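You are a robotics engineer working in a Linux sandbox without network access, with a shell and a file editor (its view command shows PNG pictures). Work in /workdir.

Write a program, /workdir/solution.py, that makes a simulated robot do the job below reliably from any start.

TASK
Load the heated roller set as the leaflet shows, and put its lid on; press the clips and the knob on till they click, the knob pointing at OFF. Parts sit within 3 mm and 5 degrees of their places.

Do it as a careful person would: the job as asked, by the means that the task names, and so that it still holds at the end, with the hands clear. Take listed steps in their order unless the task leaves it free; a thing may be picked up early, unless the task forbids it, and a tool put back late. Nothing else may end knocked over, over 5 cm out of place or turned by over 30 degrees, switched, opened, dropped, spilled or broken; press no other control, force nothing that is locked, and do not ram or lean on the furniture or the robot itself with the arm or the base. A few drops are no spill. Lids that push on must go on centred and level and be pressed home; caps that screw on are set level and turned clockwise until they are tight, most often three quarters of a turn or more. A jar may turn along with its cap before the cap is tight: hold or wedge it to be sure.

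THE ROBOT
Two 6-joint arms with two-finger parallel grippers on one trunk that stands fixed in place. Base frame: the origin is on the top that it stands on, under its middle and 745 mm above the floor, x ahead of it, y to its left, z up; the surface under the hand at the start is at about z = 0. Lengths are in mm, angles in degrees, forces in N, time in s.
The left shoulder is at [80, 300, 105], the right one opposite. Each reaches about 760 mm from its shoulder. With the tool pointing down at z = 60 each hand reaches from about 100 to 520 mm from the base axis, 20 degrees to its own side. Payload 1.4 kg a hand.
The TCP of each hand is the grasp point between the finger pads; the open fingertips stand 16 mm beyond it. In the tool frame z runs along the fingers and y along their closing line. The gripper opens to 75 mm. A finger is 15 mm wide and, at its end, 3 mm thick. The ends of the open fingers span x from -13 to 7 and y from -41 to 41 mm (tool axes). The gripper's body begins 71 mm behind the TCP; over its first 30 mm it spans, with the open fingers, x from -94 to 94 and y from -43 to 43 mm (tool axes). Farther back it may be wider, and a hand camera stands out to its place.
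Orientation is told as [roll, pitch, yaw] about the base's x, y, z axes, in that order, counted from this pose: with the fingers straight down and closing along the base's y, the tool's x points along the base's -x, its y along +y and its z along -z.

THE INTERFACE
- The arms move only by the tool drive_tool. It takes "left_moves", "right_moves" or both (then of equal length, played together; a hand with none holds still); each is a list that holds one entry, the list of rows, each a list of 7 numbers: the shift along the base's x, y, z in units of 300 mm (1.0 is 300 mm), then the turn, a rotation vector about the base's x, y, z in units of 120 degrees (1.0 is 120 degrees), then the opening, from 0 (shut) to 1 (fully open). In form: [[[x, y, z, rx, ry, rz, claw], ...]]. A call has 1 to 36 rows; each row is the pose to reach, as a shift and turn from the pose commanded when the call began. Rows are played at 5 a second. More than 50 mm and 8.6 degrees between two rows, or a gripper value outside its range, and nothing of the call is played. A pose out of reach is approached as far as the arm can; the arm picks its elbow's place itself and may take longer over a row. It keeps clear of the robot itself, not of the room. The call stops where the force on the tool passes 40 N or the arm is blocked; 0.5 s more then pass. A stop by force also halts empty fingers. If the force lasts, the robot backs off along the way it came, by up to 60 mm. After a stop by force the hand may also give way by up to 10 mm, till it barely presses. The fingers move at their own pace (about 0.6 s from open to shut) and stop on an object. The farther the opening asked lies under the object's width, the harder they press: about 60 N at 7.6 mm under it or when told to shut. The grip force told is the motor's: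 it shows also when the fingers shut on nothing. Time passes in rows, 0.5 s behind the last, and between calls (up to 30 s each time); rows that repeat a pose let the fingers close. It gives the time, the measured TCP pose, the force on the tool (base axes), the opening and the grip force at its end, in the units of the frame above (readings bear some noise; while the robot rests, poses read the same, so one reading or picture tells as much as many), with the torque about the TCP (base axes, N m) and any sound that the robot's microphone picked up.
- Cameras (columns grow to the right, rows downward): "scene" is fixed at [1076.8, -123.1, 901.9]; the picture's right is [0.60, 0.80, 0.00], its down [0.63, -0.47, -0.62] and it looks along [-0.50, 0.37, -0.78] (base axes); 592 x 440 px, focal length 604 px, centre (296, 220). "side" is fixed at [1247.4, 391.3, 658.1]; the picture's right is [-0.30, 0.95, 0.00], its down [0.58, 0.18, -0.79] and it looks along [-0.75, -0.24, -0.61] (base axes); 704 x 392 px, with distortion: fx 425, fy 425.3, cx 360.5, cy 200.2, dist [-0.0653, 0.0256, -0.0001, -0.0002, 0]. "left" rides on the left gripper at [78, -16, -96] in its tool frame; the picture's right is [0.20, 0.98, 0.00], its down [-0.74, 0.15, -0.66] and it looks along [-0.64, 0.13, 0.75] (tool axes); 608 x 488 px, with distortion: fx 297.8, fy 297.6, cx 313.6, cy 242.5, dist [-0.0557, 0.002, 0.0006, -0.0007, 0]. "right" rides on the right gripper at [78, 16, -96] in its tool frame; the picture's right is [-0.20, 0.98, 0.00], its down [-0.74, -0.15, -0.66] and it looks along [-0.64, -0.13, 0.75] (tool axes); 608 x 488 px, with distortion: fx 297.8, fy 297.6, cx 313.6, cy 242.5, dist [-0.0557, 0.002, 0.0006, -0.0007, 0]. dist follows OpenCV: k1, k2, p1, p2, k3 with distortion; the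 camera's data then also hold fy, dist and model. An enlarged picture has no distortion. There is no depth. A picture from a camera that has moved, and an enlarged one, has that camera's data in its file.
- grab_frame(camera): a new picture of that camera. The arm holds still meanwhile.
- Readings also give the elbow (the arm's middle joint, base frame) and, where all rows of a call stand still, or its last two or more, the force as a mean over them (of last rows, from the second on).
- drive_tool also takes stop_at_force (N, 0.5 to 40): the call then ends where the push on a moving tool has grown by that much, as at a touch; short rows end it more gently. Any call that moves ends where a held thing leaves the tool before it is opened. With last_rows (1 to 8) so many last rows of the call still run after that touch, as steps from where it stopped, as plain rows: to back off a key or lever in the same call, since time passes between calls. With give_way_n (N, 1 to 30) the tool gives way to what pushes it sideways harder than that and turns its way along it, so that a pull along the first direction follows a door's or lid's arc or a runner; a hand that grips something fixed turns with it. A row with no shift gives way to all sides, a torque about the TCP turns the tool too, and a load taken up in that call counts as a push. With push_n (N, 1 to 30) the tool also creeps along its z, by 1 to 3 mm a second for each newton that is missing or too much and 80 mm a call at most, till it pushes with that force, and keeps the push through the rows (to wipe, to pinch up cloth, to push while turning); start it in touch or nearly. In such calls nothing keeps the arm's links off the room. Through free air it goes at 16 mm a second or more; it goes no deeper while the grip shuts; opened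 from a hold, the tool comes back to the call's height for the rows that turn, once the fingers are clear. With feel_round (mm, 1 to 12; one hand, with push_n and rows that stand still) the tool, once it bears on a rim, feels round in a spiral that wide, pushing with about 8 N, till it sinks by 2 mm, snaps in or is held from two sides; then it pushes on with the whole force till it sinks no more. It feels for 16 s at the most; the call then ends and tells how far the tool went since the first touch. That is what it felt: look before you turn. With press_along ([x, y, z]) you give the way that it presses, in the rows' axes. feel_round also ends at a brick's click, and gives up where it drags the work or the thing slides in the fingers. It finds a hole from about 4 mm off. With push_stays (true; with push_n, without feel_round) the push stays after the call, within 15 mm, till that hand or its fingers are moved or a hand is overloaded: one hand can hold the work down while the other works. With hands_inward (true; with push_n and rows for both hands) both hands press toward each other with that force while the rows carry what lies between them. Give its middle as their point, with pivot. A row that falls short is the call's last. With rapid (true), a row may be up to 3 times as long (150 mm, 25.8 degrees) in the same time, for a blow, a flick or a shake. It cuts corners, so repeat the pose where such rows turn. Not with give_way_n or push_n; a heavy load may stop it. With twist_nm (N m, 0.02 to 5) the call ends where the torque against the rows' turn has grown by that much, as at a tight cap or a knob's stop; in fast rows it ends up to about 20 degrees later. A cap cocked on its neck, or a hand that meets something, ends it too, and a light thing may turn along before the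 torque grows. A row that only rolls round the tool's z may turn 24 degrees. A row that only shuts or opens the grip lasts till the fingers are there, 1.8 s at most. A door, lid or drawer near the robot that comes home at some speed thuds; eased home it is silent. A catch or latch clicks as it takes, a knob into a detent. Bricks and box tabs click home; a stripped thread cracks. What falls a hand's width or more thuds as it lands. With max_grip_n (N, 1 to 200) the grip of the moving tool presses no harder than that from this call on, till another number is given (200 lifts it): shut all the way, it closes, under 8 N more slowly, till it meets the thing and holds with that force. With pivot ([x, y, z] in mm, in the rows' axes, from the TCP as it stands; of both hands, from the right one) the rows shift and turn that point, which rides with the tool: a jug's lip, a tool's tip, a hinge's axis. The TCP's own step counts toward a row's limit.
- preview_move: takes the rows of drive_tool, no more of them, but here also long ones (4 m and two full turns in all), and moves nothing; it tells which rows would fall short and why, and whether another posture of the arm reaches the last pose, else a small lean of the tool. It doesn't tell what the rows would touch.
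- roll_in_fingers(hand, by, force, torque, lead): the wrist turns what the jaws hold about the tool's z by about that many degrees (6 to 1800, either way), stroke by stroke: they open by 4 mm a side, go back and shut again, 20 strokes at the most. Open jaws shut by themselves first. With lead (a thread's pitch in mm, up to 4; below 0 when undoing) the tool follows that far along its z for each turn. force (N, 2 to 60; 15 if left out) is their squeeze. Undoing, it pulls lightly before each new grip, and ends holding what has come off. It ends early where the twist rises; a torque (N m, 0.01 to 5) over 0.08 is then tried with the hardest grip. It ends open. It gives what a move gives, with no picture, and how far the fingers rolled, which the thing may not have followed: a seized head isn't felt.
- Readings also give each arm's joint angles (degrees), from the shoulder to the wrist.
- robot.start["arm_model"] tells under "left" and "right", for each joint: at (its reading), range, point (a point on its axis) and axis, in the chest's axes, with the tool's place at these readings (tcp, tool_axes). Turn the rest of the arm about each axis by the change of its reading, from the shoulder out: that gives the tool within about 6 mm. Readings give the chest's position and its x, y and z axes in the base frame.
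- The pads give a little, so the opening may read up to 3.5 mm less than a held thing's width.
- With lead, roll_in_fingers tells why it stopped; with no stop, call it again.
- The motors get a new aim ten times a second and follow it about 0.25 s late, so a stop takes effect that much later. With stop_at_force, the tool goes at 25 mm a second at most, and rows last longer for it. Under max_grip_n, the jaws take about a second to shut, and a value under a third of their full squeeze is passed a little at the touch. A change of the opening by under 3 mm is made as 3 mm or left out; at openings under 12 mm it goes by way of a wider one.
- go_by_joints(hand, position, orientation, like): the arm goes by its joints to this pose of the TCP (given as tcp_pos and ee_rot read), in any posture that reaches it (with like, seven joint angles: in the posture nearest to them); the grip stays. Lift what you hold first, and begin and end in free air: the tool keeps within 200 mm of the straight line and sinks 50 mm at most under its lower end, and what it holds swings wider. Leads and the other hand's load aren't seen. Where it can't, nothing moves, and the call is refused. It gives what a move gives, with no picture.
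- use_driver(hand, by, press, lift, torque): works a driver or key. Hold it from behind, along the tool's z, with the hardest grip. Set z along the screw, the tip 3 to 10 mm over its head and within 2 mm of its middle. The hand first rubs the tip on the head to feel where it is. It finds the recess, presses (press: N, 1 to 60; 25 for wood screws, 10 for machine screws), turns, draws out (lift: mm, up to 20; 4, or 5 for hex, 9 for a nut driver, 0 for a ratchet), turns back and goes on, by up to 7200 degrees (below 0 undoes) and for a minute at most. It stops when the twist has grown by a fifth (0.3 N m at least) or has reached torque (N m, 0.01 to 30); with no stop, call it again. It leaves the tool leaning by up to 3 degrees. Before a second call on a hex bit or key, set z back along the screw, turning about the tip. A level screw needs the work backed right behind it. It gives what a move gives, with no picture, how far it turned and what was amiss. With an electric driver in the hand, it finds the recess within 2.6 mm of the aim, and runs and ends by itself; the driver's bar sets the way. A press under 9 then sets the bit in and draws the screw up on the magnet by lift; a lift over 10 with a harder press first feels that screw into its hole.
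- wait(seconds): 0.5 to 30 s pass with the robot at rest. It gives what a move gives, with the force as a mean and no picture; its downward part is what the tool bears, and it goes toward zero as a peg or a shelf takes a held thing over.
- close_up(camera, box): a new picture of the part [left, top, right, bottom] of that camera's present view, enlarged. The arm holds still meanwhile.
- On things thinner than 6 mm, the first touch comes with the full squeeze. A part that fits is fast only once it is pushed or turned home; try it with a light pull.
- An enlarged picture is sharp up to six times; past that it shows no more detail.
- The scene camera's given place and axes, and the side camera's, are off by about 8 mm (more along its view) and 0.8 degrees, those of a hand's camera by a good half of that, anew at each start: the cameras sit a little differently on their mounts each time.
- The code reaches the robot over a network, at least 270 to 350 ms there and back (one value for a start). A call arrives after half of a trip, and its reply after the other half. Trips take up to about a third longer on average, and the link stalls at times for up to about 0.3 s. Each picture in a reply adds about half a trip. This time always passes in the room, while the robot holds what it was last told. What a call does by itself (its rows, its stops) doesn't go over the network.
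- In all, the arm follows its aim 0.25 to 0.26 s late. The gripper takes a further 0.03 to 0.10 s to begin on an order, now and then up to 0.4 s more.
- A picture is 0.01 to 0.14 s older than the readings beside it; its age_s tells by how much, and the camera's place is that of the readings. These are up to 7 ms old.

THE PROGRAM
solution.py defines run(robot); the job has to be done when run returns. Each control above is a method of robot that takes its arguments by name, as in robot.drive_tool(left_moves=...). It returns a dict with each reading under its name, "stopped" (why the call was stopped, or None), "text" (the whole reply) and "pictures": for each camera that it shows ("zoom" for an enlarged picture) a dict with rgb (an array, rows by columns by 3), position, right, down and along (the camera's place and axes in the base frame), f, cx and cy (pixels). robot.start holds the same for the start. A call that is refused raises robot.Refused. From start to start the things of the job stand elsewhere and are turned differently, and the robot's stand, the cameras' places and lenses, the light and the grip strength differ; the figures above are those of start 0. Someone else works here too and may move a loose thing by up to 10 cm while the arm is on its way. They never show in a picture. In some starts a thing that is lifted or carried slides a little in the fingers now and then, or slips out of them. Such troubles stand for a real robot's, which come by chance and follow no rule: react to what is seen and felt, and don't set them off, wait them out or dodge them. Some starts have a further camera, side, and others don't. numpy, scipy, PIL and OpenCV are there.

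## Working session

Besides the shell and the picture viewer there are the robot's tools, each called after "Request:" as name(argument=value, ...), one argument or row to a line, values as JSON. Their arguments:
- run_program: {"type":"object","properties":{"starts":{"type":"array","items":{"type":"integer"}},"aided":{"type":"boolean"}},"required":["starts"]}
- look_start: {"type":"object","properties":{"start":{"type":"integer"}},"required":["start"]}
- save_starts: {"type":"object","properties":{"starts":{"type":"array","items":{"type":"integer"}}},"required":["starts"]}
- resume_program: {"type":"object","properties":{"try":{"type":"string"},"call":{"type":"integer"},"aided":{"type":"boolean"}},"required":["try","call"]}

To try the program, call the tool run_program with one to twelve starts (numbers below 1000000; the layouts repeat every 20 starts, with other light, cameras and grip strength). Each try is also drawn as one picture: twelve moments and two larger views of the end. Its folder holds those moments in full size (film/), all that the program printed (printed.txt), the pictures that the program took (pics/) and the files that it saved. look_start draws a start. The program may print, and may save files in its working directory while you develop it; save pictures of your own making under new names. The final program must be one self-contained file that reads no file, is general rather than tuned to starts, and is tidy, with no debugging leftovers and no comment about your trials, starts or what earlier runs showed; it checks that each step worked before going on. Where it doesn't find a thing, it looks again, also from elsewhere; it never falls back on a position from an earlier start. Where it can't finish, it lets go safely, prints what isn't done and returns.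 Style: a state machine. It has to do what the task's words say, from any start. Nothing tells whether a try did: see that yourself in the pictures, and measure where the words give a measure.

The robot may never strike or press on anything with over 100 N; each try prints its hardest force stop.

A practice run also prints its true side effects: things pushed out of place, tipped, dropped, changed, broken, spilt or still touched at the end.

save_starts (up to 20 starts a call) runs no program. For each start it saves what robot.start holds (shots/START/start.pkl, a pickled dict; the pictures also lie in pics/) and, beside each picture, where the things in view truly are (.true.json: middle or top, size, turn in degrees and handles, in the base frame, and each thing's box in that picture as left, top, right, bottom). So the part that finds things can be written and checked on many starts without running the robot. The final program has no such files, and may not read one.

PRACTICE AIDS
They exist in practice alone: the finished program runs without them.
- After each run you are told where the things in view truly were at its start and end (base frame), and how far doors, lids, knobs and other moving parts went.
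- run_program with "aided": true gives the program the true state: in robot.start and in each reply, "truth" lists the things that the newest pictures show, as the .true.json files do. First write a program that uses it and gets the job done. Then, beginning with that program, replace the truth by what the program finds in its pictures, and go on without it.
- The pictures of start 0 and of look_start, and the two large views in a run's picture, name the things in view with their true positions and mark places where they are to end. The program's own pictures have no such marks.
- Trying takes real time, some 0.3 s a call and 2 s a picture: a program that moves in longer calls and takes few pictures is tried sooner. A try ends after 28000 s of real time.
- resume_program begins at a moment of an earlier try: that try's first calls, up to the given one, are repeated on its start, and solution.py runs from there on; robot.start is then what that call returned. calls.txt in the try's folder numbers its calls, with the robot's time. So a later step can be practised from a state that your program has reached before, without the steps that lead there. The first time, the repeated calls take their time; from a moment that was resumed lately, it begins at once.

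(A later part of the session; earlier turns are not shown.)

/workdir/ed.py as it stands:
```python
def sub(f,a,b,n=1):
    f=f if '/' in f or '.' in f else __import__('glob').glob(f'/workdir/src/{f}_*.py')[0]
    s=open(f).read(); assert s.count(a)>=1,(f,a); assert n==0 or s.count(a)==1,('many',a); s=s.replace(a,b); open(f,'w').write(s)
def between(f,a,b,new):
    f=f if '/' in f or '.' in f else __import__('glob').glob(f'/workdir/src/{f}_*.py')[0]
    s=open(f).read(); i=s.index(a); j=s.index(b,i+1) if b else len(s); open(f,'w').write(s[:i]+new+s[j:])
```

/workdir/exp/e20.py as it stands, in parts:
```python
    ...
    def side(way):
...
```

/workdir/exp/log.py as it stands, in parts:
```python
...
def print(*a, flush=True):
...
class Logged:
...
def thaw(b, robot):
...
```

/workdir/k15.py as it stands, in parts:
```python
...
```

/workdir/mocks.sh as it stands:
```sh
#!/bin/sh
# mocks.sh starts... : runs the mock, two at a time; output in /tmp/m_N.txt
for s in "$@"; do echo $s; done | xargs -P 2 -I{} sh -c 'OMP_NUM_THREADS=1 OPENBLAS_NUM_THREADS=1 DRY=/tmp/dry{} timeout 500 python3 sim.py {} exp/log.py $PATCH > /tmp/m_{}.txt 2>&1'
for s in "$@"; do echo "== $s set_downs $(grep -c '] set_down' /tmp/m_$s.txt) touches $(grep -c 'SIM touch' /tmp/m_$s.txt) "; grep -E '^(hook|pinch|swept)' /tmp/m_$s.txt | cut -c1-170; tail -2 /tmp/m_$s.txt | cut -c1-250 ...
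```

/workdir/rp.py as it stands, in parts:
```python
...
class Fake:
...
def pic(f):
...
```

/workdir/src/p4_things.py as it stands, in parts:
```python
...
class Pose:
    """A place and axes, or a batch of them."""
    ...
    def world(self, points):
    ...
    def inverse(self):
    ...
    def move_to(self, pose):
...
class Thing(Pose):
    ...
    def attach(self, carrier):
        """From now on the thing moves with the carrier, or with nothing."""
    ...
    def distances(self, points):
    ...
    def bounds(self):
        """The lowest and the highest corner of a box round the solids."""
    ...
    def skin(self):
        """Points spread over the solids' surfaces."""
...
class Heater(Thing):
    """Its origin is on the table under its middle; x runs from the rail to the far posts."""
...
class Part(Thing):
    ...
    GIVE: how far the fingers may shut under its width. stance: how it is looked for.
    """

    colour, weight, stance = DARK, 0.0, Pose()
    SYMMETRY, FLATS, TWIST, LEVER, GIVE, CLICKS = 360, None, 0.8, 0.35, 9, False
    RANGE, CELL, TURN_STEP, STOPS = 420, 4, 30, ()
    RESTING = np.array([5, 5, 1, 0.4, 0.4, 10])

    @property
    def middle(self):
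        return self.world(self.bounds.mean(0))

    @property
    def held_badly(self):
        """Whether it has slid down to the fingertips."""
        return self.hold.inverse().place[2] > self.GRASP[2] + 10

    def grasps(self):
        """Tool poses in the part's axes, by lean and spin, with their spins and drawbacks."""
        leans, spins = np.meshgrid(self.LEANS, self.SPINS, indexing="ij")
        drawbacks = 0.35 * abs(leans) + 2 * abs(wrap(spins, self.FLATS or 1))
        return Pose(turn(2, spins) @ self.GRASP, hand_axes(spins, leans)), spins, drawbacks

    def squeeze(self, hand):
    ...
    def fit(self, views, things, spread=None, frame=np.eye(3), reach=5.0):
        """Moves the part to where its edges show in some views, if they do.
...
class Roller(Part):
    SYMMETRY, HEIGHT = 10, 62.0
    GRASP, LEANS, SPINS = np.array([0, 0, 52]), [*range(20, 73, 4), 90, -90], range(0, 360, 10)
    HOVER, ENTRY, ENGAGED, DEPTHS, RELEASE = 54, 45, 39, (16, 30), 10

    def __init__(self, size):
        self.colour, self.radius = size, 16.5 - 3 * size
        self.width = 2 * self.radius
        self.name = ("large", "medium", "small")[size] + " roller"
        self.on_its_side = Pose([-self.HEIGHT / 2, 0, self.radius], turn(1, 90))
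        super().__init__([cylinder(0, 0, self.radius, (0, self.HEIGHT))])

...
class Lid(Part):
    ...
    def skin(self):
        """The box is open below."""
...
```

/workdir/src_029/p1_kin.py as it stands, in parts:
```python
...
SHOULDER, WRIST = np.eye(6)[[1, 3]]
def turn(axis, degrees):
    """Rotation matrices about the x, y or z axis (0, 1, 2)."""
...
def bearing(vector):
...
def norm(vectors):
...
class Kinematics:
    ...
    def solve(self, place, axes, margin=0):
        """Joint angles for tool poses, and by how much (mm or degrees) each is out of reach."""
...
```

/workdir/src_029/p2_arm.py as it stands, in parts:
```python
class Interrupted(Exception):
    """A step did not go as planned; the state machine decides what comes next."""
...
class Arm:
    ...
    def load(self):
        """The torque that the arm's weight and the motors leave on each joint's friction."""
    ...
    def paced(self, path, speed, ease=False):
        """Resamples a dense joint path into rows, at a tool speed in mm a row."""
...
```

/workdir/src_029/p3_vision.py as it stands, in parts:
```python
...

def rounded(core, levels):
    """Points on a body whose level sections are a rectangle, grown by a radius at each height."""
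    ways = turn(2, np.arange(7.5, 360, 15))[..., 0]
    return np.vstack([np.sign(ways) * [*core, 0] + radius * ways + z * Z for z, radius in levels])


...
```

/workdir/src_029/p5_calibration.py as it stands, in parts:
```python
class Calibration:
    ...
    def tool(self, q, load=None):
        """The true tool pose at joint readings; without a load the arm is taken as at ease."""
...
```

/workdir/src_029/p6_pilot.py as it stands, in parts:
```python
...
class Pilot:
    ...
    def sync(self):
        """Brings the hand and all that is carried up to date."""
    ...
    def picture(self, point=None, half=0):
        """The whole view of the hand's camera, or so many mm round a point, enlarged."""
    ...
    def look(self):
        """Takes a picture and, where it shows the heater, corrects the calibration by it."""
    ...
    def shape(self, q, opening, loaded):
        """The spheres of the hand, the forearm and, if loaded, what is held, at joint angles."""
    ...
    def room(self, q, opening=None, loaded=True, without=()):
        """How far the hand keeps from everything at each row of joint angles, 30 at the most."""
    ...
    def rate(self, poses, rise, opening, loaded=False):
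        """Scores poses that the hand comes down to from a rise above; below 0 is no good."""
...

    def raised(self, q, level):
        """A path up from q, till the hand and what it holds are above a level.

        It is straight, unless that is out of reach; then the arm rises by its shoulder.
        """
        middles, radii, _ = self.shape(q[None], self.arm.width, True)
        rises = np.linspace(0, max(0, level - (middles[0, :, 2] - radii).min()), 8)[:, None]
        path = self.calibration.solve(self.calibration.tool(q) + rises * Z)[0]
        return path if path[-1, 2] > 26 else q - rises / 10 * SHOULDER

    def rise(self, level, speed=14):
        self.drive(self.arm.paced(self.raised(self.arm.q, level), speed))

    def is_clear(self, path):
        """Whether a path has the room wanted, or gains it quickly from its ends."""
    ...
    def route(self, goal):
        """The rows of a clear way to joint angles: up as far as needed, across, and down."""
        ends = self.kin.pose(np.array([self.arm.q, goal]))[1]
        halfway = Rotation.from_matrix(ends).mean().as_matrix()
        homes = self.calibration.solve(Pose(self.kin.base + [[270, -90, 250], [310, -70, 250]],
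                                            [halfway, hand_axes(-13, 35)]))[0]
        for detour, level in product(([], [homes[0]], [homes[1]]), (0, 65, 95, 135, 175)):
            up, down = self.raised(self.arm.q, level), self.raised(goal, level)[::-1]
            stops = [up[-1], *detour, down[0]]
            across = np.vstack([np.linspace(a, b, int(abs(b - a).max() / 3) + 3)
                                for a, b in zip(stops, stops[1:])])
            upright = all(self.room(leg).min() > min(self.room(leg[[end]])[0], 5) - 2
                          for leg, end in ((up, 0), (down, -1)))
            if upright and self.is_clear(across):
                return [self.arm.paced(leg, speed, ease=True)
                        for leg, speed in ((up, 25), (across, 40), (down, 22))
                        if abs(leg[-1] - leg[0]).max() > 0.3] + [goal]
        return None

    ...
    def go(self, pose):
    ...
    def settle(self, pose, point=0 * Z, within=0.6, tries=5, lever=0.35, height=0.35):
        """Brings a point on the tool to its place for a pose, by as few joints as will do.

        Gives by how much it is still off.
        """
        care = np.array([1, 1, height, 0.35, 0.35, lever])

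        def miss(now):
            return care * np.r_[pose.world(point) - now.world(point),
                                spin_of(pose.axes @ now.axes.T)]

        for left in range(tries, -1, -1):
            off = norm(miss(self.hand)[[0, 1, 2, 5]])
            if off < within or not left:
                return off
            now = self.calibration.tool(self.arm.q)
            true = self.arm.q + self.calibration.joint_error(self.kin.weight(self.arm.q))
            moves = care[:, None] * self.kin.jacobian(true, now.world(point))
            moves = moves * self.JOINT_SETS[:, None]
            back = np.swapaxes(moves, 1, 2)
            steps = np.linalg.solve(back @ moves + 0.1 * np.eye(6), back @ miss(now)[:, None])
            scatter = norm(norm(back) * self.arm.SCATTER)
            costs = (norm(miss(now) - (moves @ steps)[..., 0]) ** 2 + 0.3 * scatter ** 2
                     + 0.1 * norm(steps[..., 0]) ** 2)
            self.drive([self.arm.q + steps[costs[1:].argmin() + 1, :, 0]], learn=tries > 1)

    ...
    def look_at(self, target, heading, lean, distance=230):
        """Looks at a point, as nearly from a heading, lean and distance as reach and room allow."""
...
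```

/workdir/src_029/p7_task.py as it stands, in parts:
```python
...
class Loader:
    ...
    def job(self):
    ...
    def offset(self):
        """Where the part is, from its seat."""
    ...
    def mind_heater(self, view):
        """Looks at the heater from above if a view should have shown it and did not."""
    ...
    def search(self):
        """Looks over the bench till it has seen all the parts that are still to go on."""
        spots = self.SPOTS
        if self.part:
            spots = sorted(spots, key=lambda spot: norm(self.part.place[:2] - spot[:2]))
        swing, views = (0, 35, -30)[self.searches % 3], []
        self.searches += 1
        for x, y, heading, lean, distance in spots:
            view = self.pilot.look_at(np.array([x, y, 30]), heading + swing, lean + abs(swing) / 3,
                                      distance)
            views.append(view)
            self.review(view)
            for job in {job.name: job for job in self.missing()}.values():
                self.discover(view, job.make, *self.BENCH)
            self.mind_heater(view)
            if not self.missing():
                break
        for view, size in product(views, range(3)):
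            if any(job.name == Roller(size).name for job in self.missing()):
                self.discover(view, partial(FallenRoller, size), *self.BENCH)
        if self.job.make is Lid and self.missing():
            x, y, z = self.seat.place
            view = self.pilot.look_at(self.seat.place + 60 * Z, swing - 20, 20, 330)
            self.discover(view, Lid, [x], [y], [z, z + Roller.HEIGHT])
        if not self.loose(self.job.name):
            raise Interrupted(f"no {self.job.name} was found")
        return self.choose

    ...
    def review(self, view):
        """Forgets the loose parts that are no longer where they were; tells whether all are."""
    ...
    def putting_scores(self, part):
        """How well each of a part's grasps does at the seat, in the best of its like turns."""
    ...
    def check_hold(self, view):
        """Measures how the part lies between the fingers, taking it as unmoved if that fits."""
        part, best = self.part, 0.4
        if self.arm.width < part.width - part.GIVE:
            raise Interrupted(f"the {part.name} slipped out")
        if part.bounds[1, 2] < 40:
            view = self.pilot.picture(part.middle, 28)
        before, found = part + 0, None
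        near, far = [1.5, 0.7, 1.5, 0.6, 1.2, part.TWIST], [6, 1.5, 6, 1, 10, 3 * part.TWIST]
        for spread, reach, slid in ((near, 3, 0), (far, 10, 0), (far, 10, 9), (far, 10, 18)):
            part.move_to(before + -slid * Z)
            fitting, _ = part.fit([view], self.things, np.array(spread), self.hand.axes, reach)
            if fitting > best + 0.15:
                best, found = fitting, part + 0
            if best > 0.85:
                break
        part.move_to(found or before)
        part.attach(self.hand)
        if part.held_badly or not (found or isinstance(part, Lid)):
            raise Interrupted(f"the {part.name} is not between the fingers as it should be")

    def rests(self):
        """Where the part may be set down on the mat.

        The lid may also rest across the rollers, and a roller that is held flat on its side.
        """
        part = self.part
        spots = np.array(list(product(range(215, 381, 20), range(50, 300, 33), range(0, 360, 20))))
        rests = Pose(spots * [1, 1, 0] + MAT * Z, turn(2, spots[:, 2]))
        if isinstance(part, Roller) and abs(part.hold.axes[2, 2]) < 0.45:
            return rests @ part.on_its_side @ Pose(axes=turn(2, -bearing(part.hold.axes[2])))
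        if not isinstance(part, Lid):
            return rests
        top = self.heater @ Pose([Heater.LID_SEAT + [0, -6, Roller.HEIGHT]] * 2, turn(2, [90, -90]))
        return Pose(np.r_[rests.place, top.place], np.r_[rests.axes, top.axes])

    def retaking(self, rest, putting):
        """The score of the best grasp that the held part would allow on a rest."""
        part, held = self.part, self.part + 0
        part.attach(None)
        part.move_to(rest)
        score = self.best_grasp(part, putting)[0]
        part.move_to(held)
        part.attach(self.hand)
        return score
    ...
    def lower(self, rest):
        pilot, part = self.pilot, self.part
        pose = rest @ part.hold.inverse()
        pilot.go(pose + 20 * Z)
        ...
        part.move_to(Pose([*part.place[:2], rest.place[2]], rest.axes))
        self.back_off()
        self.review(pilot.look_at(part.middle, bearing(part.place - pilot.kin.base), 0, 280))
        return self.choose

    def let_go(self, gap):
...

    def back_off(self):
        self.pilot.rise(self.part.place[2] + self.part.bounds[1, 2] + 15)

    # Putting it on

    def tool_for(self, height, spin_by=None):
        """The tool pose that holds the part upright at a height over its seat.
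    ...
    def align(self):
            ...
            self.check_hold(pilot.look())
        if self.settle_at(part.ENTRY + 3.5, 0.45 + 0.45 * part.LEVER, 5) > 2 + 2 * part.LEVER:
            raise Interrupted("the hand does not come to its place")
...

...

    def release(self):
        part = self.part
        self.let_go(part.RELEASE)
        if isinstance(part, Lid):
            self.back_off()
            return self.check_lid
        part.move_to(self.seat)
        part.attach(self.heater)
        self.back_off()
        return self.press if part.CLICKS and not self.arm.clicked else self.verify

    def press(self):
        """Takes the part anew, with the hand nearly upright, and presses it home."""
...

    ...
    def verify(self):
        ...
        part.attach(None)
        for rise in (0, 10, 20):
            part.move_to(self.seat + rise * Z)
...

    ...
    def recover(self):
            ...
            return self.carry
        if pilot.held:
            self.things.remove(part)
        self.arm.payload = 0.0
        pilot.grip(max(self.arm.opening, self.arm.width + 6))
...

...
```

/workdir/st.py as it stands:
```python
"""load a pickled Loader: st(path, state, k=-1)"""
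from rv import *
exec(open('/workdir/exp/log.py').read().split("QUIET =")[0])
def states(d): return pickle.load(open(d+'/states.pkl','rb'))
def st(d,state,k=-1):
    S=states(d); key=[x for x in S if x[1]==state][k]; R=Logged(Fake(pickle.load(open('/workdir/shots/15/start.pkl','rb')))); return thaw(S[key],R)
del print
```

```bash
cd /workdir && python3 - <<'E'
from ed import *
between('p6','    def raised(self, q, level):','    def rise(self','''    def raised(self, q, level):
        """A path up from q, till the hand and what it holds are above a level.

        It is straight, though the hand tilts where the wrist bends no farther. Where that
        is out of reach, the arm rises by its shoulder.
        """
        middles, radii, _ = self.shape(q[None], self.arm.width, True)
        rises = np.linspace(0, max(0, level - (middles[0, :, 2] - radii).min()), 8)[:, None]
        line = self.calibration.tool(q) + rises * Z
        tilted = self.calibration.tool(self.calibration.solve(line)[0]).axes
        path = self.calibration.solve(Pose(line.place, tilted))[0]
        return path if path[-1, 2] > 26 else q - rises / 10 * SHOULDER

''')
sub('p6','''        """The rows of a clear way to joint angles: up as far as needed, across, and down."""
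''','''        """The rows of a clear way to joint angles: up as far as needed, across, and down.

        With a load the soft arm dips as it starts, so it goes higher and more slowly.
        """
        levels, pace = ((165, 135, 95, 0), 0.45) if self.arm.payload else ((0, 65, 95, 135, 175), 1)
''')
sub('p6','(0, 65, 95, 135, 175)):\n            up, down','levels):\n            up, down')
sub('p6','return [self.arm.paced(leg, speed, ease=True)\n','return [self.arm.paced(leg, pace * speed, ease=True)\n')
sub('p6','''        for left in range(tries, -1, -1):
            off = norm(miss(self.hand)[[0, 1, 2, 5]])
            if off < within or not left:
''','''        for used in range(tries + 1):
            off = norm(miss(self.hand)[[0, 1, 2, 5]])
            if off < within * (1 + 0.15 * used) or used == tries:
''')
sub('p7','0.45 + 0.45 * part.LEVER, 5)','0.45 + 0.45 * part.LEVER, 7)')
sub('p4','HOVER, ENTRY, ENGAGED, DEPTHS, RELEASE = 54, 45, 39,','HOVER, ENTRY, ENGAGED, DEPTHS, RELEASE = 54, 45, 35,')
sub('p4','''    @property
    def held_badly(self):
        """Whether it has slid''','''    @property
    def clear_level(self):
        """The height at which the hand is clear of it."""
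        return self.place[2] + self.bounds[1, 2] + 13

    @property
    def held_badly(self):
        """Whether it has slid''')
between('p7','        part, best = self.part, 0.4\n','        if part.held_badly or not (found','''        part = self.part
        if self.arm.width < part.width - part.GIVE:
            raise Interrupted(f"the {part.name} slipped out")
        if part.bounds[1, 2] < 40:
            view = self.pilot.picture(part.middle, 28)
        before, best, found = part + 0, 0, None
        near, far = [1.5, 0.7, 1.5, 0.6, 1.2, part.TWIST], [6, 1.5, 6, 1, 10, 3 * part.TWIST]
        for spread, reach, slid in ((near, 3, 0), (far, 10, 0), (far, 10, 9), (far, 10, 18)):
            part.move_to(before + -slid * Z)
            fitting, _ = part.fit([view], self.things, np.array(spread), self.hand.axes, reach)
            score = fitting if spread is near else fitting - 0.15
            if fitting > 0.55 and score > best:
                best, found = score, part + 0
            if best > 0.76:
                break
        part.move_to(found or before)
        part.attach(self.hand)
''')
sub('p7','''        self.back_off()
        self.review(pilot.look_at(part.middle''','''        pilot.rise(part.clear_level)
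        self.review(pilot.look_at(part.middle''')
sub('p7','''    def back_off(self):
        self.pilot.rise(self.part.place[2] + self.part.bounds[1, 2] + 15)

''','')
between('p7','    def release(self):','    def press(self):','''    def release(self):
        part, level = self.part, self.part.clear_level
        self.let_go(part.RELEASE)
        if isinstance(part, Lid):
            self.pilot.rise(level)
            return self.check_lid
        part.move_to(self.seat)
        part.attach(self.heater)
        self.pilot.rise(max(level, part.clear_level))
        return self.press if part.CLICKS and not self.arm.clicked else self.verify

''')
sub('p7','for rise in (0, 10, 20):','for rise in np.arange(0, part.ENTRY + 10, 10):')
sub('p7','''        if pilot.held:
            self.things.remove(part)
        self.arm.payload''','''        if pilot.held and isinstance(part, Roller) and norm(self.offset[:2]) < 5:
            part.move_to(self.seat)
            part.attach(self.heater)
        elif pilot.held:
            self.things.remove(part)
        self.arm.payload''')
sub('p7','''        self.searches += 1
        for x, y, heading, lean, distance in spots:
            view = self.pilot.look_at(np.array([x, y, 30]), heading + swing, lean + abs(swing) / 3,
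                                      distance)
''','''        nearest = 380 if self.job.make is Lid else 0
        self.searches += 1
        for x, y, heading, lean, distance in spots:
            view = self.pilot.look_at(np.array([x, y, 30]), heading + swing, lean + abs(swing) / 3,
                                      max(distance, nearest))
''')
sub('p7','''        """Looks over the bench till it has seen all the parts that are still to go on."""
''','''        """Looks over the bench till it has seen all the parts that are still to go on.

        A lost lid stands tall, so the hand then keeps higher.
        """
''')
E
timeout 200 python3 k15.py runs/029_start57 -3 2>&1 | grep -v "w/o" | head -24; grep -n "Lid\|lid" sim.py | head -40
```

```text
from [ 27.   6.  81.  83.  42. -82.] to [18. 34. 49. 49. 96.  4.] room [28.] [-5.]
home [[  2. -17.  98.  65.  49. -50.]
 [ 12.  -7.  86.  65.  89.  -2.]] [0. 0.]
135 up [-5. -5. -6. -6. -7. -7. -8. -8.] down [30. 30. 30. 30. 30. 30. 29. 28.] [ 27.   5.  80.  83.  42. -82.] [18. 35. 45. 51. 96.  4.]
  across [ -8. -31. -12.  -2.   2.  -7. -15. -16. -17. -16. -13.  -8.   1.  14.  20.  30.] 
  tilt [ 5.  4.  6.  8. 10. 11. 12. 13. 13. 13. 12. 10.  9.  6.  3.  0.] 
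  xyz [305.  67. 141. 361.  94. 132. 414. 115. 129. 467. 128. 128. 524. 136. 130. 586. 141. 135.]
  across [-8. -6. 30. 30. 30. 30. 30. 30. 30. 30. 30. 30. 30. 30. 30. 30.] 
  tilt [5. 4. 4. 4. 4. 4. 3. 3. 3. 2. 4. 5. 5. 5. 3. 0.] 
  xyz [305.  67. 141. 327. 132. 149. 335. 191. 155. 369. 213. 162. 477. 197. 161. 586. 141. 135.]
  across [-8. 15. 28. 30. 30. 30. 30. 30. 30. 30. 30. 30. 30. 30. 30. 30.] 
  tilt [ 5.  5. 10. 14. 16. 17. 16. 13. 13. 11.  9.  8.  6.  4.  2.  0.] 
  xyz [305.  67. 141. 324. 163. 139. 339. 221. 153. 386. 224. 163. 491. 186. 160. 586. 141. 135.]
175 up [ -5.  -8. -11. -14. -16. -18. -19. -21.] down [30. 30. 30. 30. 30. 30. 30. 28.] [ 27.  -1.  79.  79.  42. -82.] [18. 29. 49. 49. 96.  4.]
  across [-21. -38. -14.  -5.  -3.  -9. -17. -12.  -5.   4.  16.  30.  30.  30.  30.  30.] 
  tilt [15. 13. 12. 12. 11. 11. 11. 11. 11. 10.  9.  7.  6.  4.  3.  5.] 
  xyz [320.  60. 184. 373.  88. 174. 423. 111. 169. 472. 126. 167. 524. 135. 168. 582. 142. 171.]
  across [-21. -13.  30.  30.  30.  30.  30.  30.  30.  30.  30.  30.  30.  30.  30.  30.] 
  tilt [15. 14. 12. 10.  8.  7.  5.  3.  3.  2.  3.  4.  4.  3.  2.  5.] 
  xyz [320.  60. 184. 336. 129. 173. 337. 191. 161. 368. 213. 163. 474. 197. 175. 582. 142. 171.]
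  across [-21.  12.  30.  30.  30.  30.  30.  30.  30.  30.  30.  30.  30.  30.  30.  30.] 
  tilt [15. 10.  9. 10. 13. 14. 14. 13. 13. 10.  8.  5.  3.  0.  2.  5.] 
  xyz [320.  60. 184. 335. 159. 161. 342. 221. 158. 385. 224. 165. 488. 187. 175. 582. 142. 171.]
20:        if 'Lid' in globals(): add(Lid(),275,40,90)
37:            lid=s.parts[-1]; r=s.held; pts=r.world(np.vstack([circle(z*Z,r.radius,36,0)[:,:3] for z in np.arange(0,62,1.)]))
40:                l=lid.local(pts); d=distances(l,lid.solids[1:]); k=d.argmin()
42:                n=-(lid.axes@(l[k]*[1,1,0])); n/=norm(n); w=way/(norm(way)+1e-9)
43:                ang=np.clip(wrap(bearing(w)-bearing(n)),-22,22); step=.4*turn(2,ang)@n; lid.place=lid.place+step; moved=moved+step
44:            if norm(moved): print('   SIM pushed lid',moved,'to',s.H.local(lid.place),'at roller z %.1f'%r.local(pts[k])[2])
45:            d=distances(lid.local(pts),lid.solids[:1]).min()
46:            if d<0: print('   SIM touch roller on lid top',round(d,1))
59:            if isinstance(p,Lid) and l[2]<70 and norm((seats[-1]-l)[:2])<20: p.move_to(s.H@Pose([*l[:2],51.2 if abs(seats[-1]-l)[:2].max()<3.2 else 57.5],s.H.axes.T@turn(2,bearing(p.axes[:,0]))))
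61:            elif norm((seats[k]-l)[:2])<4 and not isinstance(p,Lid): p.move_to(s.H@Pose(seats[k]))
62:            else: p.move_to(Pose(p.place*[1,1,0]+((113.2 if l[2]>104 else 96) if isinstance(p,Lid) and l[2]>80 else MAT)*Z,turn(2,bearing(p.axes[:,0]))))
66:                    s.held=p; s.fixed=p.place[2]>45 and not isinstance(p,Lid); p.attach(s.hand); y=p.hold.world([0,0,p.GRASP[2]])[1]; p.hold.place[1]-=y; print('   SIM grasp',p.name,s.H.local(p.place),'side %.1f'%y,'lean %.0f'%np.degrees(np.arccos(-s.hand.axes[2,2])),'heading %.0f'%bearing(s.hand.axes[:,2]))
123:        v=_look2(self); a=[t for t in self.things if isinstance(t,Lid)]
124:        if a and os.environ.get('SKIP'): print('      lid error before look (heater frame)',self.heater.local(a[0].place)-sim.H.local(sim.parts[-1].place))
```

```bash
cd /workdir && cat > k25.py <<'E'
from st import *
np.set_printoptions(precision=0,suppress=True,linewidth=220)
import glob
for d in sorted(glob.glob('runs/029_*')+glob.glob('runs/028_*')):
    try: S=states(d)
    except Exception: continue
    R=Logged(Fake(pickle.load(open('/workdir/shots/15/start.pkl','rb'))))
    for key in [k for k in S if k[1]=='align'][-16:]:
        L=thaw(S[key],R)
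        if type(L.part).__name__!='Lid' or L.part.place[2]>45: continue
        p=L.pilot; p.sync(); part=L.part
        goal=p.calibration.solve(L.tool_for(part.HOVER))[0]; r=p.route(goal)
        out=''
        if r:
            rows=np.vstack(r); T=p.calibration.tool(rows)@part.hold
            out='rows %s maxtilt %.0f maxz %.0f minroom(mid) %.0f'%([len(x) for x in r[:-1]],np.degrees(np.arccos(T.axes[:,2,2])).max(),T.place[:,2].max(),p.room(r[1]).min())
        print(d[5:],key[0],'lid',part.place,'yaw %.0f'%bearing(part.axes[:,0]),'q',p.arm.q,'lean %.0f head %.0f'%(np.degrees(np.arccos(-p.hand.axes[2,2])),bearing(p.hand.axes[:,2])),out)
E
timeout 500 python3 k25.py
```

```text
029_start36 632 lid [270.  73.  35.] yaw -102 q [ 30.  -2. 111.  60.  42. -75.] lean 48 head -107 rows [10, 25, 2] maxtilt 7 maxz 167 minroom(mid) 22
029_start42 543 lid [252.  82.  32.] yaw 79 q [ 29.  -3. 113.  63.  41. -82.] lean 48 head -112 rows [13, 25, 5] maxtilt 11 maxz 169 minroom(mid) 30
029_start44 525 lid [271.  55.  32.] yaw 80 q [ 32.   2. 107.  57.  41. -73.] lean 48 head -111 rows [13, 26, 5] maxtilt 6 maxz 170 minroom(mid) 12
029_start47 561 lid [256. 122.  31.] yaw 80 q [ 20.  -9. 117.  61.  41. -81.] lean 51 head -104 rows [14, 19, 5] maxtilt 15 maxz 168 minroom(mid) 26
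029_start50 535 lid [255.  84.  33.] yaw 80 q [ 29.  -4. 113.  62.  44. -77.] lean 48 head -110 rows [13, 19, 5] maxtilt 11 maxz 167 minroom(mid) 30
029_start52 560 lid [256.  80.  34.] yaw 79 q [ 29.  -3. 112.  63.  42. -78.] lean 48 head -112 rows [13, 25, 5] maxtilt 11 maxz 170 minroom(mid) 30
029_start57 519 lid [271.  83.  32.] yaw -101 q [ 28.  -0. 110.  63.  42. -81.] lean 48 head -111 rows [11, 25, 2] maxtilt 6 maxz 162 minroom(mid) 9
```

```bash
cd /workdir && python3 - <<'E'
from ed import *
between('p7','''        if not isinstance(part, Lid):
            over = self.tool_for''','    def align(self):','''        if isinstance(part, Lid):
            over = pilot.calibration.solve(self.tool_for(part.HOVER))[0]
            return self.align if pilot.route(over) else self.set_down
        over = self.tool_for(part.HOVER + 16)
        back = over.axes[:, 2] * [1, 1, 0]
        pilot.go(over + -100 * back * norm(back))
        view = pilot.look()
        self.check_hold(view)
        self.mind_heater(view)
        return self.align

''')
E
cat > k26.py <<'E'
from st import *
np.set_printoptions(precision=0,suppress=True,linewidth=220)
import glob
rng=np.random.default_rng(0)
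for d in sorted(glob.glob('runs/029_*')):
    S=states(d)
    R=Logged(Fake(pickle.load(open('/workdir/shots/15/start.pkl','rb'))))
    for key in [k for k in S if k[1]=='align'][-16:]:
        L=thaw(S[key],R)
        if type(L.part).__name__!='Lid' or L.part.place[2]>45: continue
        p=L.pilot; p.sync(); part=L.part; h=p.hand+0; res=[]
        goal=p.calibration.solve(L.tool_for(part.HOVER))[0]
        for i in range(14):
            p.arm.q=p.calibration.solve(Pose(h.place+rng.normal(size=3)*[9,9,2],turn(2,rng.normal()*3)@h.axes))[0]; p.arm.aim=p.arm.q; p.sync()
            r=p.route(goal); res.append('%.0f/%.0f'%(p.room(np.vstack(r)).min(),part.place[1]) if r else 'NO(%.0f,%.0f)'%tuple(part.place[:2]))
        print(d[5:],*res)
E
timeout 550 python3 k26.py
```

```text
029_start36 21/72 28/77 10/62 28/71 21/71 20/86 NO(278,74) 26/75 25/78 26/72 28/87 19/71 NO(286,85) 21/79
029_start42 28/89 28/72 28/80 21/63 17/77 28/91 28/77 28/88 23/98 28/76 28/77 28/91 18/71 28/86
029_start44 14/57 14/61 8/63 16/48 21/46 25/67 13/65 19/59 21/52 23/65 22/50 NO(273,54) 19/52 NO(287,55)
029_start47 22/130 24/125 28/131 28/112 28/126 25/117 27/121 28/116 28/116 24/117 28/134 28/127 28/116 27/103
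029_start50 28/97 28/75 26/99 28/76 28/81 12/86 28/73 28/76 28/86 28/80 28/91 26/77 25/72 28/78
029_start52 24/76 28/81 22/86 23/87 28/83 13/86 28/80 16/84 28/70 28/77 27/75 23/79 27/77 24/78
029_start57 NO(274,74) 9/86 NO(268,71) 3/89 NO(267,76) 17/85 21/102 NO(263,75) 19/91 NO(277,96) NO(279,90) NO(261,70) 15/79 23/87
```

```bash
cd /workdir && cat > k27.py <<'E'
from st import *
np.set_printoptions(precision=0,suppress=True,linewidth=220)
for d in sys.argv[1:]:
  S=states(d); R=Logged(Fake(pickle.load(open('/workdir/shots/15/start.pkl','rb'))))
  for key in [k for k in S if k[1]=='set_down']:
    L=thaw(S[key],R)
    if type(L.part).__name__!='Lid' or not 100<L.part.place[2]<150 or L.part.place[0]<500: continue
    self=L; pilot=L.pilot; pilot.sync(); part=L.part; rests=L.rests()
    poses = rests @ part.hold.inverse() + 20 * Z
    q = pilot.calibration.solve(poses)[0]
    easy = (q[:, 0] < 58) & (q[:, 2] < 146) & (abs(q[:, 4] - 90) < 58)
    scores = np.zeros(len(q))
    scores[easy] = pilot.rate(poses[easy] + -6 * Z, 30, part.width + 16, loaded=True)
    direct, order = self.putting_scores(part), np.argsort(-scores)[:(scores > 0).sum()]
    print(d,key,L.heater.place,len(order))
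    n=0
    for rank,i in enumerate(order):
        s=self.retaking(rests[i],direct)
        if s: print('  ',rank,rests[i].place,'yaw %.0f'%bearing(rests[i].axes[:,0]),'%.0f %.0f'%(scores[i],s),'leaf %.0f'%pilot.leaflet.distances(rests[i].world(part.skin)).min(),q[i]); n+=1
        if n>40: break
E
timeout 550 python3 k27.py runs/029_start57 runs/029_start44
```

```text
runs/029_start57 (502, 'set_down') [548. 141.   0.] 71
   0 [586. 135. 113.] yaw -90 51 137 leaf 8 [18. 25. 65. 33. 93.  0.]
   1 [255.  83.   9.] yaw -120 51 146 leaf 44 [ 49. -35. 145.  14.  93.   1.]
   2 [235.  83.   9.] yaw -120 50 146 leaf 62 [ 55. -39. 146.  17.  98.   4.]
   3 [255.  50.   9.] yaw -120 50 153 leaf 27 [ 55. -28. 141.  11.  98.   5.]
   4 [235.  50.   9.] yaw -140 50 150 leaf 24 [ 49. -31. 142.  13.  76. -10.]
   5 [235.  83.   9.] yaw -140 50 150 leaf 49 [ 42. -37. 145.  18.  71. -15.]
   6 [275. 116.   9.] yaw -100 50 157 leaf 22 [ 50. -35. 144.  18. 110.  14.]
   7 [255. 116.   9.] yaw -100 49 159 leaf 42 [ 55. -38. 145.  21. 114.  17.]
   8 [275.  83.   9.] yaw -100 49 159 leaf 18 [ 56. -28. 140.  15. 115.  18.]
   9 [275. 182.   9.] yaw -80 49 159 leaf 67 [ 46. -42. 145.  28. 122.  25.]
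   10 [255. 182.   9.] yaw -80 48 159 leaf 71 [ 52. -45. 145.  34. 127.  30.]
   11 [275. 149.   9.] yaw -80 48 160 leaf 35 [ 53. -34. 141.  28. 128.  31.]
   12 [235.  83.   9.] yaw -160 48 152 leaf 23 [ 32. -28. 138.  27.  48. -38.]
   13 [295. 248.   9.] yaw -120 48 159 leaf 107 [-10. -38. 142.  34.  48. -40.]
   14 [235. 116.   9.] yaw -160 47 154 leaf 53 [ 23. -30. 138.  36.  43. -47.]
   15 [295. 281.   9.] yaw -120 47 160 leaf 137 [-21. -33. 139.  42.  41. -53.]
   16 [215.  50.   9.] yaw 180 47 144 leaf 41 [ 37. -16. 129.  37.  40. -55.]
   17 [275. 281.   9.] yaw -120 47 160 leaf 146 [-23. -37. 140.  48.  40. -56.]
   18 [235.  50.   9.] yaw 180 47 154 leaf 21 [ 34. -12. 125.  39.  38. -59.]
   19 [235. 149.   9.] yaw -160 47 154 leaf 83 [ 13. -30. 137.  48.  38. -61.]
   20 [215.  83.   9.] yaw 180 46 144 leaf 41 [ 30. -19. 130.  47.  37. -65.]
   21 [235.  83.   9.] yaw 180 46 154 leaf 21 [ 28. -14. 126.  49.  36. -69.]
   22 [235. 182.   9.] yaw -160 46 157 leaf 115 [  2. -27. 134.  62.  35. -79.]
   23 [215. 116.   9.] yaw 180 46 145 leaf 43 [ 22. -19. 129.  59.  34. -79.]
   24 [235. 116.   9.] yaw 180 46 154 leaf 25 [ 20. -14. 125.  60.  34. -82.]
   25 [255. 116.   9.] yaw 180 46 161 leaf 14 [ 18.  -9. 121.  61.  34. -85.]
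   26 [295. 281.   9.] yaw -140 46 161 leaf 162 [-24. -15. 126.  66.  34. -88.]
   27 [275. 281.   9.] yaw -20 45 158 leaf 148 [ 36. -18. 128.  71. 145.  90.]
   28 [235.  50.   9.] yaw 160 45 162 leaf 24 [ 33.   4. 109.  69.  34. -94.]
   29 [235. 149.   9.] yaw 180 45 155 leaf 52 [ 12. -12. 124.  72.  34. -97.]
   30 [255. 149.   9.] yaw 180 45 162 leaf 47 [ 11.  -7. 120.  73.  34. -99.]
   31 [235.  83.   9.] yaw 160 45 162 leaf 35 [  27.    3.  110.   77.   34. -105.]
   32 [215.  50.   9.] yaw -160 45 143 leaf 20 [ 43. -28. 140.  20.  56. -28.]
   33 [215.  83.   9.] yaw -160 45 143 leaf 30 [ 36. -33. 141.  27.  51. -35.]
   34 [215. 116.   9.] yaw -160 44 143 leaf 59 [ 26. -36. 141.  37.  45. -44.]
   36 [275. 248.   9.] yaw -120 42 157 leaf 118 [-11. -43. 144.  39.  47. -41.]
   37 [215.  50.   9.] yaw 160 42 155 leaf 42 [ 35.  -0. 113.  65.  34. -90.]
   38 [215.  83.   9.] yaw 160 42 156 leaf 54 [  29.   -2.  115.   74.   34. -101.]
   39 [255.  83.   9.] yaw -160 42 160 leaf 14 [ 29. -23. 135.  27.  47. -41.]
   40 [255. 281.   9.] yaw -120 41 159 leaf 157 [-27. -41. 141.  54.  38. -61.]
   41 [275. 116.   9.] yaw 180 41 162 leaf 14 [ 17.  -4. 117.  63.  34. -87.]
runs/029_start44 (510, 'set_down') [544. 121.   0.] 84
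   0 [235.  83.   9.] yaw 60 51 141 leaf 78 [ 51. -39. 146.  15.  90.   1.]
   2 [235.  50.   9.] yaw 60 51 152 leaf 61 [ 57. -31. 142.  11.  95.   5.]
   3 [255. 116.   9.] yaw 80 50 155 leaf 49 [ 52. -39. 145.  18. 107.  13.]
   4 [235.  50.   9.] yaw 40 49 149 leaf 47 [ 46. -29. 141.  12.  69. -14.]
   5 [255.  83.   9.] yaw 80 49 156 leaf 44 [ 58. -32. 142.  15. 112.  17.]
   6 [275.  50.   9.] yaw 80 49 157 leaf 20 [ 58. -22. 136.  11. 112.  17.]
   7 [235.  83.   9.] yaw 40 49 153 leaf 73 [ 39. -35. 144.  17.  64. -18.]
   8 [275. 149.   9.] yaw 100 49 157 leaf 63 [ 50. -36. 143.  23. 121.  27.]
   9 [235. 116.   9.] yaw 40 48 153 leaf 97 [ 30. -40. 145.  24.  57. -25.]
   10 [255. 149.   9.] yaw 100 48 157 leaf 66 [ 56. -39. 143.  28. 125.  31.]
   11 [275. 116.   9.] yaw 100 48 157 leaf 31 [ 56. -28. 139.  23. 126.  32.]
   12 [235.  50.   9.] yaw 20 48 150 leaf 18 [ 38. -21. 135.  21.  48. -35.]
   13 [275.  83.   9.] yaw 80 48 156 leaf 24 [ 53. -29. 141.  12. 108.  14.]
   14 [235.  83.   9.] yaw 20 47 151 leaf 50 [ 31. -25. 136.  29.  43. -43.]
   15 [295. 248.   9.] yaw 60 47 157 leaf 134 [-11. -34. 140.  36.  43. -46.]
   16 [275. 248.   9.] yaw 60 47 156 leaf 143 [-12. -39. 142.  40.  43. -47.]
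   17 [235. 116.   9.] yaw 20 47 153 leaf 80 [ 22. -26. 135.  39.  39. -54.]
   18 [315. 281.   9.] yaw 60 47 157 leaf 159 [-19. -24. 134.  40.  39. -56.]
   19 [295. 281.   9.] yaw 60 47 157 leaf 164 [-21. -29. 136.  45.  38. -59.]
   20 [275. 281.   9.] yaw 60 46 157 leaf 172 [-24. -32. 137.  50.  37. -63.]
   21 [215.  50.   9.] yaw 0 46 148 leaf 43 [ 36. -12. 125.  41.  36. -62.]
   22 [235. 149.   9.] yaw 40 46 153 leaf 122 [ 18. -42. 144.  33.  49. -35.]
   23 [235.  50.   9.] yaw 0 46 153 leaf 23 [ 34.  -8. 121.  44.  35. -66.]
   24 [255. 281.   9.] yaw 60 46 157 leaf 181 [-27. -36. 138.  56.  36. -68.]
   25 [235. 215.   9.] yaw 40 46 157 leaf 173 [ -8. -36. 138.  57.  35. -69.]
   26 [235. 149.   9.] yaw 20 46 153 leaf 111 [ 12. -26. 134.  51.  35. -68.]
   27 [255.  50.   9.] yaw 60 46 148 leaf 43 [ 52. -28. 141.   9.  91.   2.]
   28 [215.  83.   9.] yaw 0 46 147 leaf 44 [ 29. -14. 126.  51.  34. -73.]
   29 [235.  83.   9.] yaw 0 46 154 leaf 25 [ 27.  -9. 122.  53.  33. -77.]
   30 [275. 281.   9.] yaw 160 46 157 leaf 177 [ 35. -22. 130.  63. 144.  82.]
   31 [275. 116.   9.] yaw 80 46 153 leaf 29 [ 47. -36. 144.  15. 103.  10.]
   32 [275. 248.   9.] yaw 40 46 158 leaf 173 [-16. -21. 130.  62.  34. -83.]
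   33 [235. 182.   9.] yaw 20 45 154 leaf 142 [  2. -22. 131.  65.  33. -86.]
   34 [215. 116.   9.] yaw 0 45 146 leaf 60 [ 22. -14. 126.  63.  33. -86.]
   35 [235. 116.   9.] yaw 0 45 154 leaf 48 [ 20.  -9. 122.  65.  33. -90.]
   36 [315. 281.   9.] yaw 40 45 159 leaf 177 [-21.  -8. 120.  66.  34. -91.]
   37 [255. 248.   9.] yaw 160 45 149 leaf 148 [ 47. -15. 126.  77. 143. 102.]
   38 [295. 281.   9.] yaw 40 45 159 leaf 187 [-23. -11. 123.  69.  34. -95.]
   39 [255. 116.   9.] yaw 0 45 159 leaf 43 [ 18.  -4. 117.  66.  33. -92.]
   40 [275. 215.   9.] yaw 60 45 153 leaf 116 [  0. -42. 144.  32.  50. -34.]
   41 [235.  50.   9.] yaw -20 45 160 leaf 36 [  33.    8.  104.   74.   33. -102.]
```

```bash
cd /workdir && python3 - <<'E'
from ed import *
sub('p7','''        top = self.heater @ Pose([Heater.LID_SEAT''','''        skins = rests.world(part.skin[:, None])
        rests = rests[(self.pilot.leaflet.distances(skins).min(0) > 38)
                      & (skins[..., 1].max(0) < max(self.BENCH[1]))]
        top = self.heater @ Pose([Heater.LID_SEAT''')
sub('p7','''        The lid may also rest across the rollers, and a roller that is held flat on its side.
''','''        A roller that is held flat rests on its side. The lid needs room to be lifted again,
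        and may also rest across the rollers.
''')
E
timeout 550 python3 k27.py runs/029_start57 | head -18; sed -n 1,60p src/p3_vision.py | grep -n "def distances" -A12; ./mk.sh exp/log.py; ./mocks.sh 0 9 4 13
```

```text
runs/029_start57 (502, 'set_down') [548. 141.   0.] 32
   0 [586. 135. 113.] yaw -90 51 137 leaf 8 [18. 25. 65. 33. 93.  0.]
   1 [255.  83.   9.] yaw -120 51 146 leaf 44 [ 49. -35. 145.  14.  93.   1.]
   2 [235.  83.   9.] yaw -120 50 146 leaf 62 [ 55. -39. 146.  17.  98.   4.]
   3 [235.  83.   9.] yaw -140 50 150 leaf 49 [ 42. -37. 145.  18.  71. -15.]
   4 [255. 116.   9.] yaw -100 49 159 leaf 42 [ 55. -38. 145.  21. 114.  17.]
   5 [275. 182.   9.] yaw -80 49 159 leaf 67 [ 46. -42. 145.  28. 122.  25.]
   6 [255. 182.   9.] yaw -80 48 159 leaf 71 [ 52. -45. 145.  34. 127.  30.]
   7 [235. 116.   9.] yaw -160 47 154 leaf 53 [ 23. -30. 138.  36.  43. -47.]
   8 [215.  50.   9.] yaw 180 47 144 leaf 41 [ 37. -16. 129.  37.  40. -55.]
   9 [235. 149.   9.] yaw -160 47 154 leaf 83 [ 13. -30. 137.  48.  38. -61.]
   10 [215.  83.   9.] yaw 180 46 144 leaf 41 [ 30. -19. 130.  47.  37. -65.]
   11 [235. 182.   9.] yaw -160 46 157 leaf 115 [  2. -27. 134.  62.  35. -79.]
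   12 [215. 116.   9.] yaw 180 46 145 leaf 43 [ 22. -19. 129.  59.  34. -79.]
   13 [235. 149.   9.] yaw 180 45 155 leaf 52 [ 12. -12. 124.  72.  34. -97.]
   14 [255. 149.   9.] yaw 180 45 162 leaf 47 [ 11.  -7. 120.  73.  34. -99.]
   15 [215. 116.   9.] yaw -160 44 143 leaf 59 [ 26. -36. 141.  37.  45. -44.]
   17 [215.  50.   9.] yaw 160 42 155 leaf 42 [ 35.  -0. 113.  65.  34. -90.]
== 0 set_downs 3 touches 1 
pinch 777.8657179844955 [274.5  40.    9.4] 70 -25 8 [  4.3  72.5  22.5  17.   62.4 -12. ] -5.334326714689766 132.58757152236248
hook [-38.9  92.6   0. ] 18 16 12 6 [ 14.9  67.   43.7 -11.8  83.  -76. ] 8.430014422785511
hooked [-0.   0.  -0.6]
swept [-0.5  0.  -2.4]
pinch 739.0941512332057 [247.6 127.6   9.4] 78 -5 11 [ 2.3 64.6 43.3 -6.7 84.8 -1.9] 12.260631225145957 0.0
pinch 738.7729983726189 [247.2 127.9   9.4] 78 -5 11 [ 2.3 64.5 43.3 -6.7 84.9 -1.9] 12.322237613606603 0.0
pinch 739.4766534004475 [247.9 127.9   9.1] 78 -5 11 [ 2.3 64.8 42.8 -6.5 84.9 -1.9] 12.021752596882564 0.0
pinched [-0.5 -0.1 -0.6]
t 843.4000000000002 troubles ['left 0']
sim time 843 pics 136 calls 455 cpu 67
== 9 set_downs 3 touches 4 
pinch 771.991277530786 [274.5  40.    9.1] 70 -25 11 [ 4.6 71.9 23.6 16.4 58.9 -9.5] -12.375781446506451 135.8717798309479
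hook [-35.6  94.    0. ] 12 16 18 6 [ 16.2  69.9  38.   -9.4  85.1 -72. ] 8.383310801238604
hooked [ 0.6 -0.1 -0.4]
swept [-0.5  0.3 -1.3]
pinch 731.5991877846881 [243.3 128.6   9.3] 76 -5 11 [ 2.3 62.7 44.7 -4.2 81.4  0.3] 16.49336392544369 0.0
pinch 731.0732733179715 [243.  128.5   9.4] 76 -5 11 [ 2.3 62.6 44.8 -4.1 81.4  0.3] 16.441092469856784 0.0
pinch 731.8292793898828 [243.8 128.6   9.1] 76 -5 11 [ 2.3 62.9 44.2 -3.8 81.4  0.3] 16.527270567996155 0.0
pinched [ 0.2  0.1 -0.4]
t 844.8500000000001 troubles ['left 0']
sim time 845 pics 137 calls 455 cpu 68
== 4 set_downs 3 touches 4 
pinch 777.6447909301547 [274.6  39.9   9.1] 72 -25 11 [  4.3  72.8  21.9  13.2  64.1 -10.4] -5.8066158979341935 130.45526866769816
hook [-40.6  92.    0. ] 18 16 12 6 [ 15.2  67.3  41.8 -12.6  86.9 -73.9] 8.269913901125676
hooked [0.3 0.  0. ]
swept [-0.9 -0.3 -2.4]
pinch 742.6635280708883 [252.9 128.    9.3] 78 0 11 [ 3.5 65.6 39.3 -5.7 93.1 -0. ] 11.401785202080134 1.0570745850181518
pinch 741.8036585596735 [252.  128.3   9.5] 78 0 11 [ 3.6 65.4 39.7 -5.7 93.2 -0. ] 11.61399367627645 0.6156255998583753
pinch 742.718448674711 [252.9 128.3   9. ] 78 0 11 [ 3.6 65.8 39.  -5.5 93.2 -0. ] 11.58257083232435 1.1157379766741746
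pinched [ 0.1 -0.2  0.2]
t 857.1000000000005 troubles ['left 0']
sim time 857 pics 137 calls 460 cpu 67
== 13 set_downs 3 touches 1 
pinch 773.469538155778 [274.5  40.    9.4] 64 0 8 [ 8.5 71.4 22.3 22.3 87.1 -0. ] -10.54263549743763 137.92954419702588
hook [-37.4  93.2   0. ] 12 16 18 6 [ 14.5  70.8  38.3  -9.8  83.9 -73.7] 8.766576153710249
hooked [0.2 0.3 0.3]
swept [-0.6 -0.1 -1.4]
pinch 734.5339451739159 [244.  128.3   9.4] 76 -5 11 [ 0.7 65.  42.3 -3.3 81.1 -1.6] 15.435559728398161 0.0
pinch 734.5814622838849 [244.  128.4   9.3] 76 -5 11 [ 0.7 65.1 42.3 -3.3 81.1 -1.6] 15.511442304534 0.0
pinch 734.9265944363972 [244.4 128.3   9.2] 76 -5 11 [ 0.7 65.3 41.9 -3.1 81.1 -1.6] 15.521781619927054 0.0
pinched [0.3 0.  0.4]
t 841.4500000000002 troubles ['left 0']
sim time 841 pics 138 calls 454 cpu 67
```

```bash
cd /workdir && grep -h -B2 "SIM touch" /tmp/m_9.txt /tmp/m_4.txt | cut -c1-200 | head -40; grep -h "SIM grasp lid" /tmp/m_{0,9,4,13}.txt
```

```text
   SIM pushed lid [-1.3  6.7  0. ] to [259.6  80.4   9. ] at roller z 14.0
   SIM pushed lid [-3.1  6.9  0. ] to [256.4  87.3   9. ] at roller z 16.0
   SIM touch roller on lid top -1.5
--
    fit clip [424.3  57.8  52. ] 1.00 1.12 moved [-0.6  0.2  0.8]
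seated clip 1.0 1.12 [-0.6  0.2  0.8] [ 0.3 -0.4  0.3]
   SIM touch heater [544. 128.   0.] -1.3 call 275
--
[280 521s] release
   SIM released clip off [-0.  0.  0.] tilt 0.0 yaw -0.0 t 521
   SIM touch clip [424.8  58.1  51.2] -1.1 call 281
--
[371 677s] release
   SIM released clip off [0. 0. 0.] tilt 0.0 yaw -0.0 t 677
   SIM touch clip [426.5 160.1  51.2] -1.7 call 372
--
hook [-40.6  92.    0. ] 18 16 12 6 [ 15.2  67.3  41.8 -12.6  86.9 -73.9] 8.269913901125676
hooked [0.3 0.  0. ]
   SIM touch roller on lid top -1.5
--
   SIM pushed lid [-2.5  5.   0. ] to [267.8  58.6   9. ] at roller z 7.0
   SIM pushed lid [-1.8  5.2  0. ] to [266.2  63.9   9. ] at roller z 7.0
   SIM touch heater [553. 117.   0.] -1.7 call 42
--
   SIM pushed lid [-1.6  4.9  0. ] to [263.4  75.9   9. ] at roller z 6.0
   SIM pushed lid [-1.7  4.5  0. ] to [261.9  80.4   9. ] at roller z 6.0
   SIM touch roller on lid top -4.2
--
[275 517s] release
   SIM released clip off [-0.1 -0.1  5.2] tilt 0.5 yaw -0.1 t 517
   SIM touch clip [437.6  40.9  51.2] -1.0 call 276
   SIM grasp lid [248.1 127.7   9. ] side 0.3 lean 77 heading -9
   SIM grasp lid [ 38.   -5.9 113.2] side -0.5 lean 56 heading -19
   SIM grasp lid [-277.1   33.1    9. ] side 0.6 lean 48 heading -90
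   SIM grasp lid [243.9 128.6   9. ] side 0.4 lean 75 heading -9
   SIM grasp lid [ 38.5  -6.3 113.2] side 0.4 lean 56 heading -16
   SIM grasp lid [-269.5   15.7    9. ] side 0.8 lean 48 heading -90
   SIM grasp lid [253.1 128.3   9. ] side -0.0 lean 77 heading -3
   SIM grasp lid [ 37.4  -5.5 113.2] side -0.0 lean 56 heading -23
   SIM grasp lid [-299.3  -22.7    9. ] side 0.8 lean 52 heading -110
   SIM grasp lid [244.7 128.4   9. ] side 0.3 lean 75 heading -7
   SIM grasp lid [ 37.9  -5.8 113.2] side 0.2 lean 52 heading -15
   SIM grasp lid [-276.2   39.9    9. ] side 0.8 lean 48 heading -85
```

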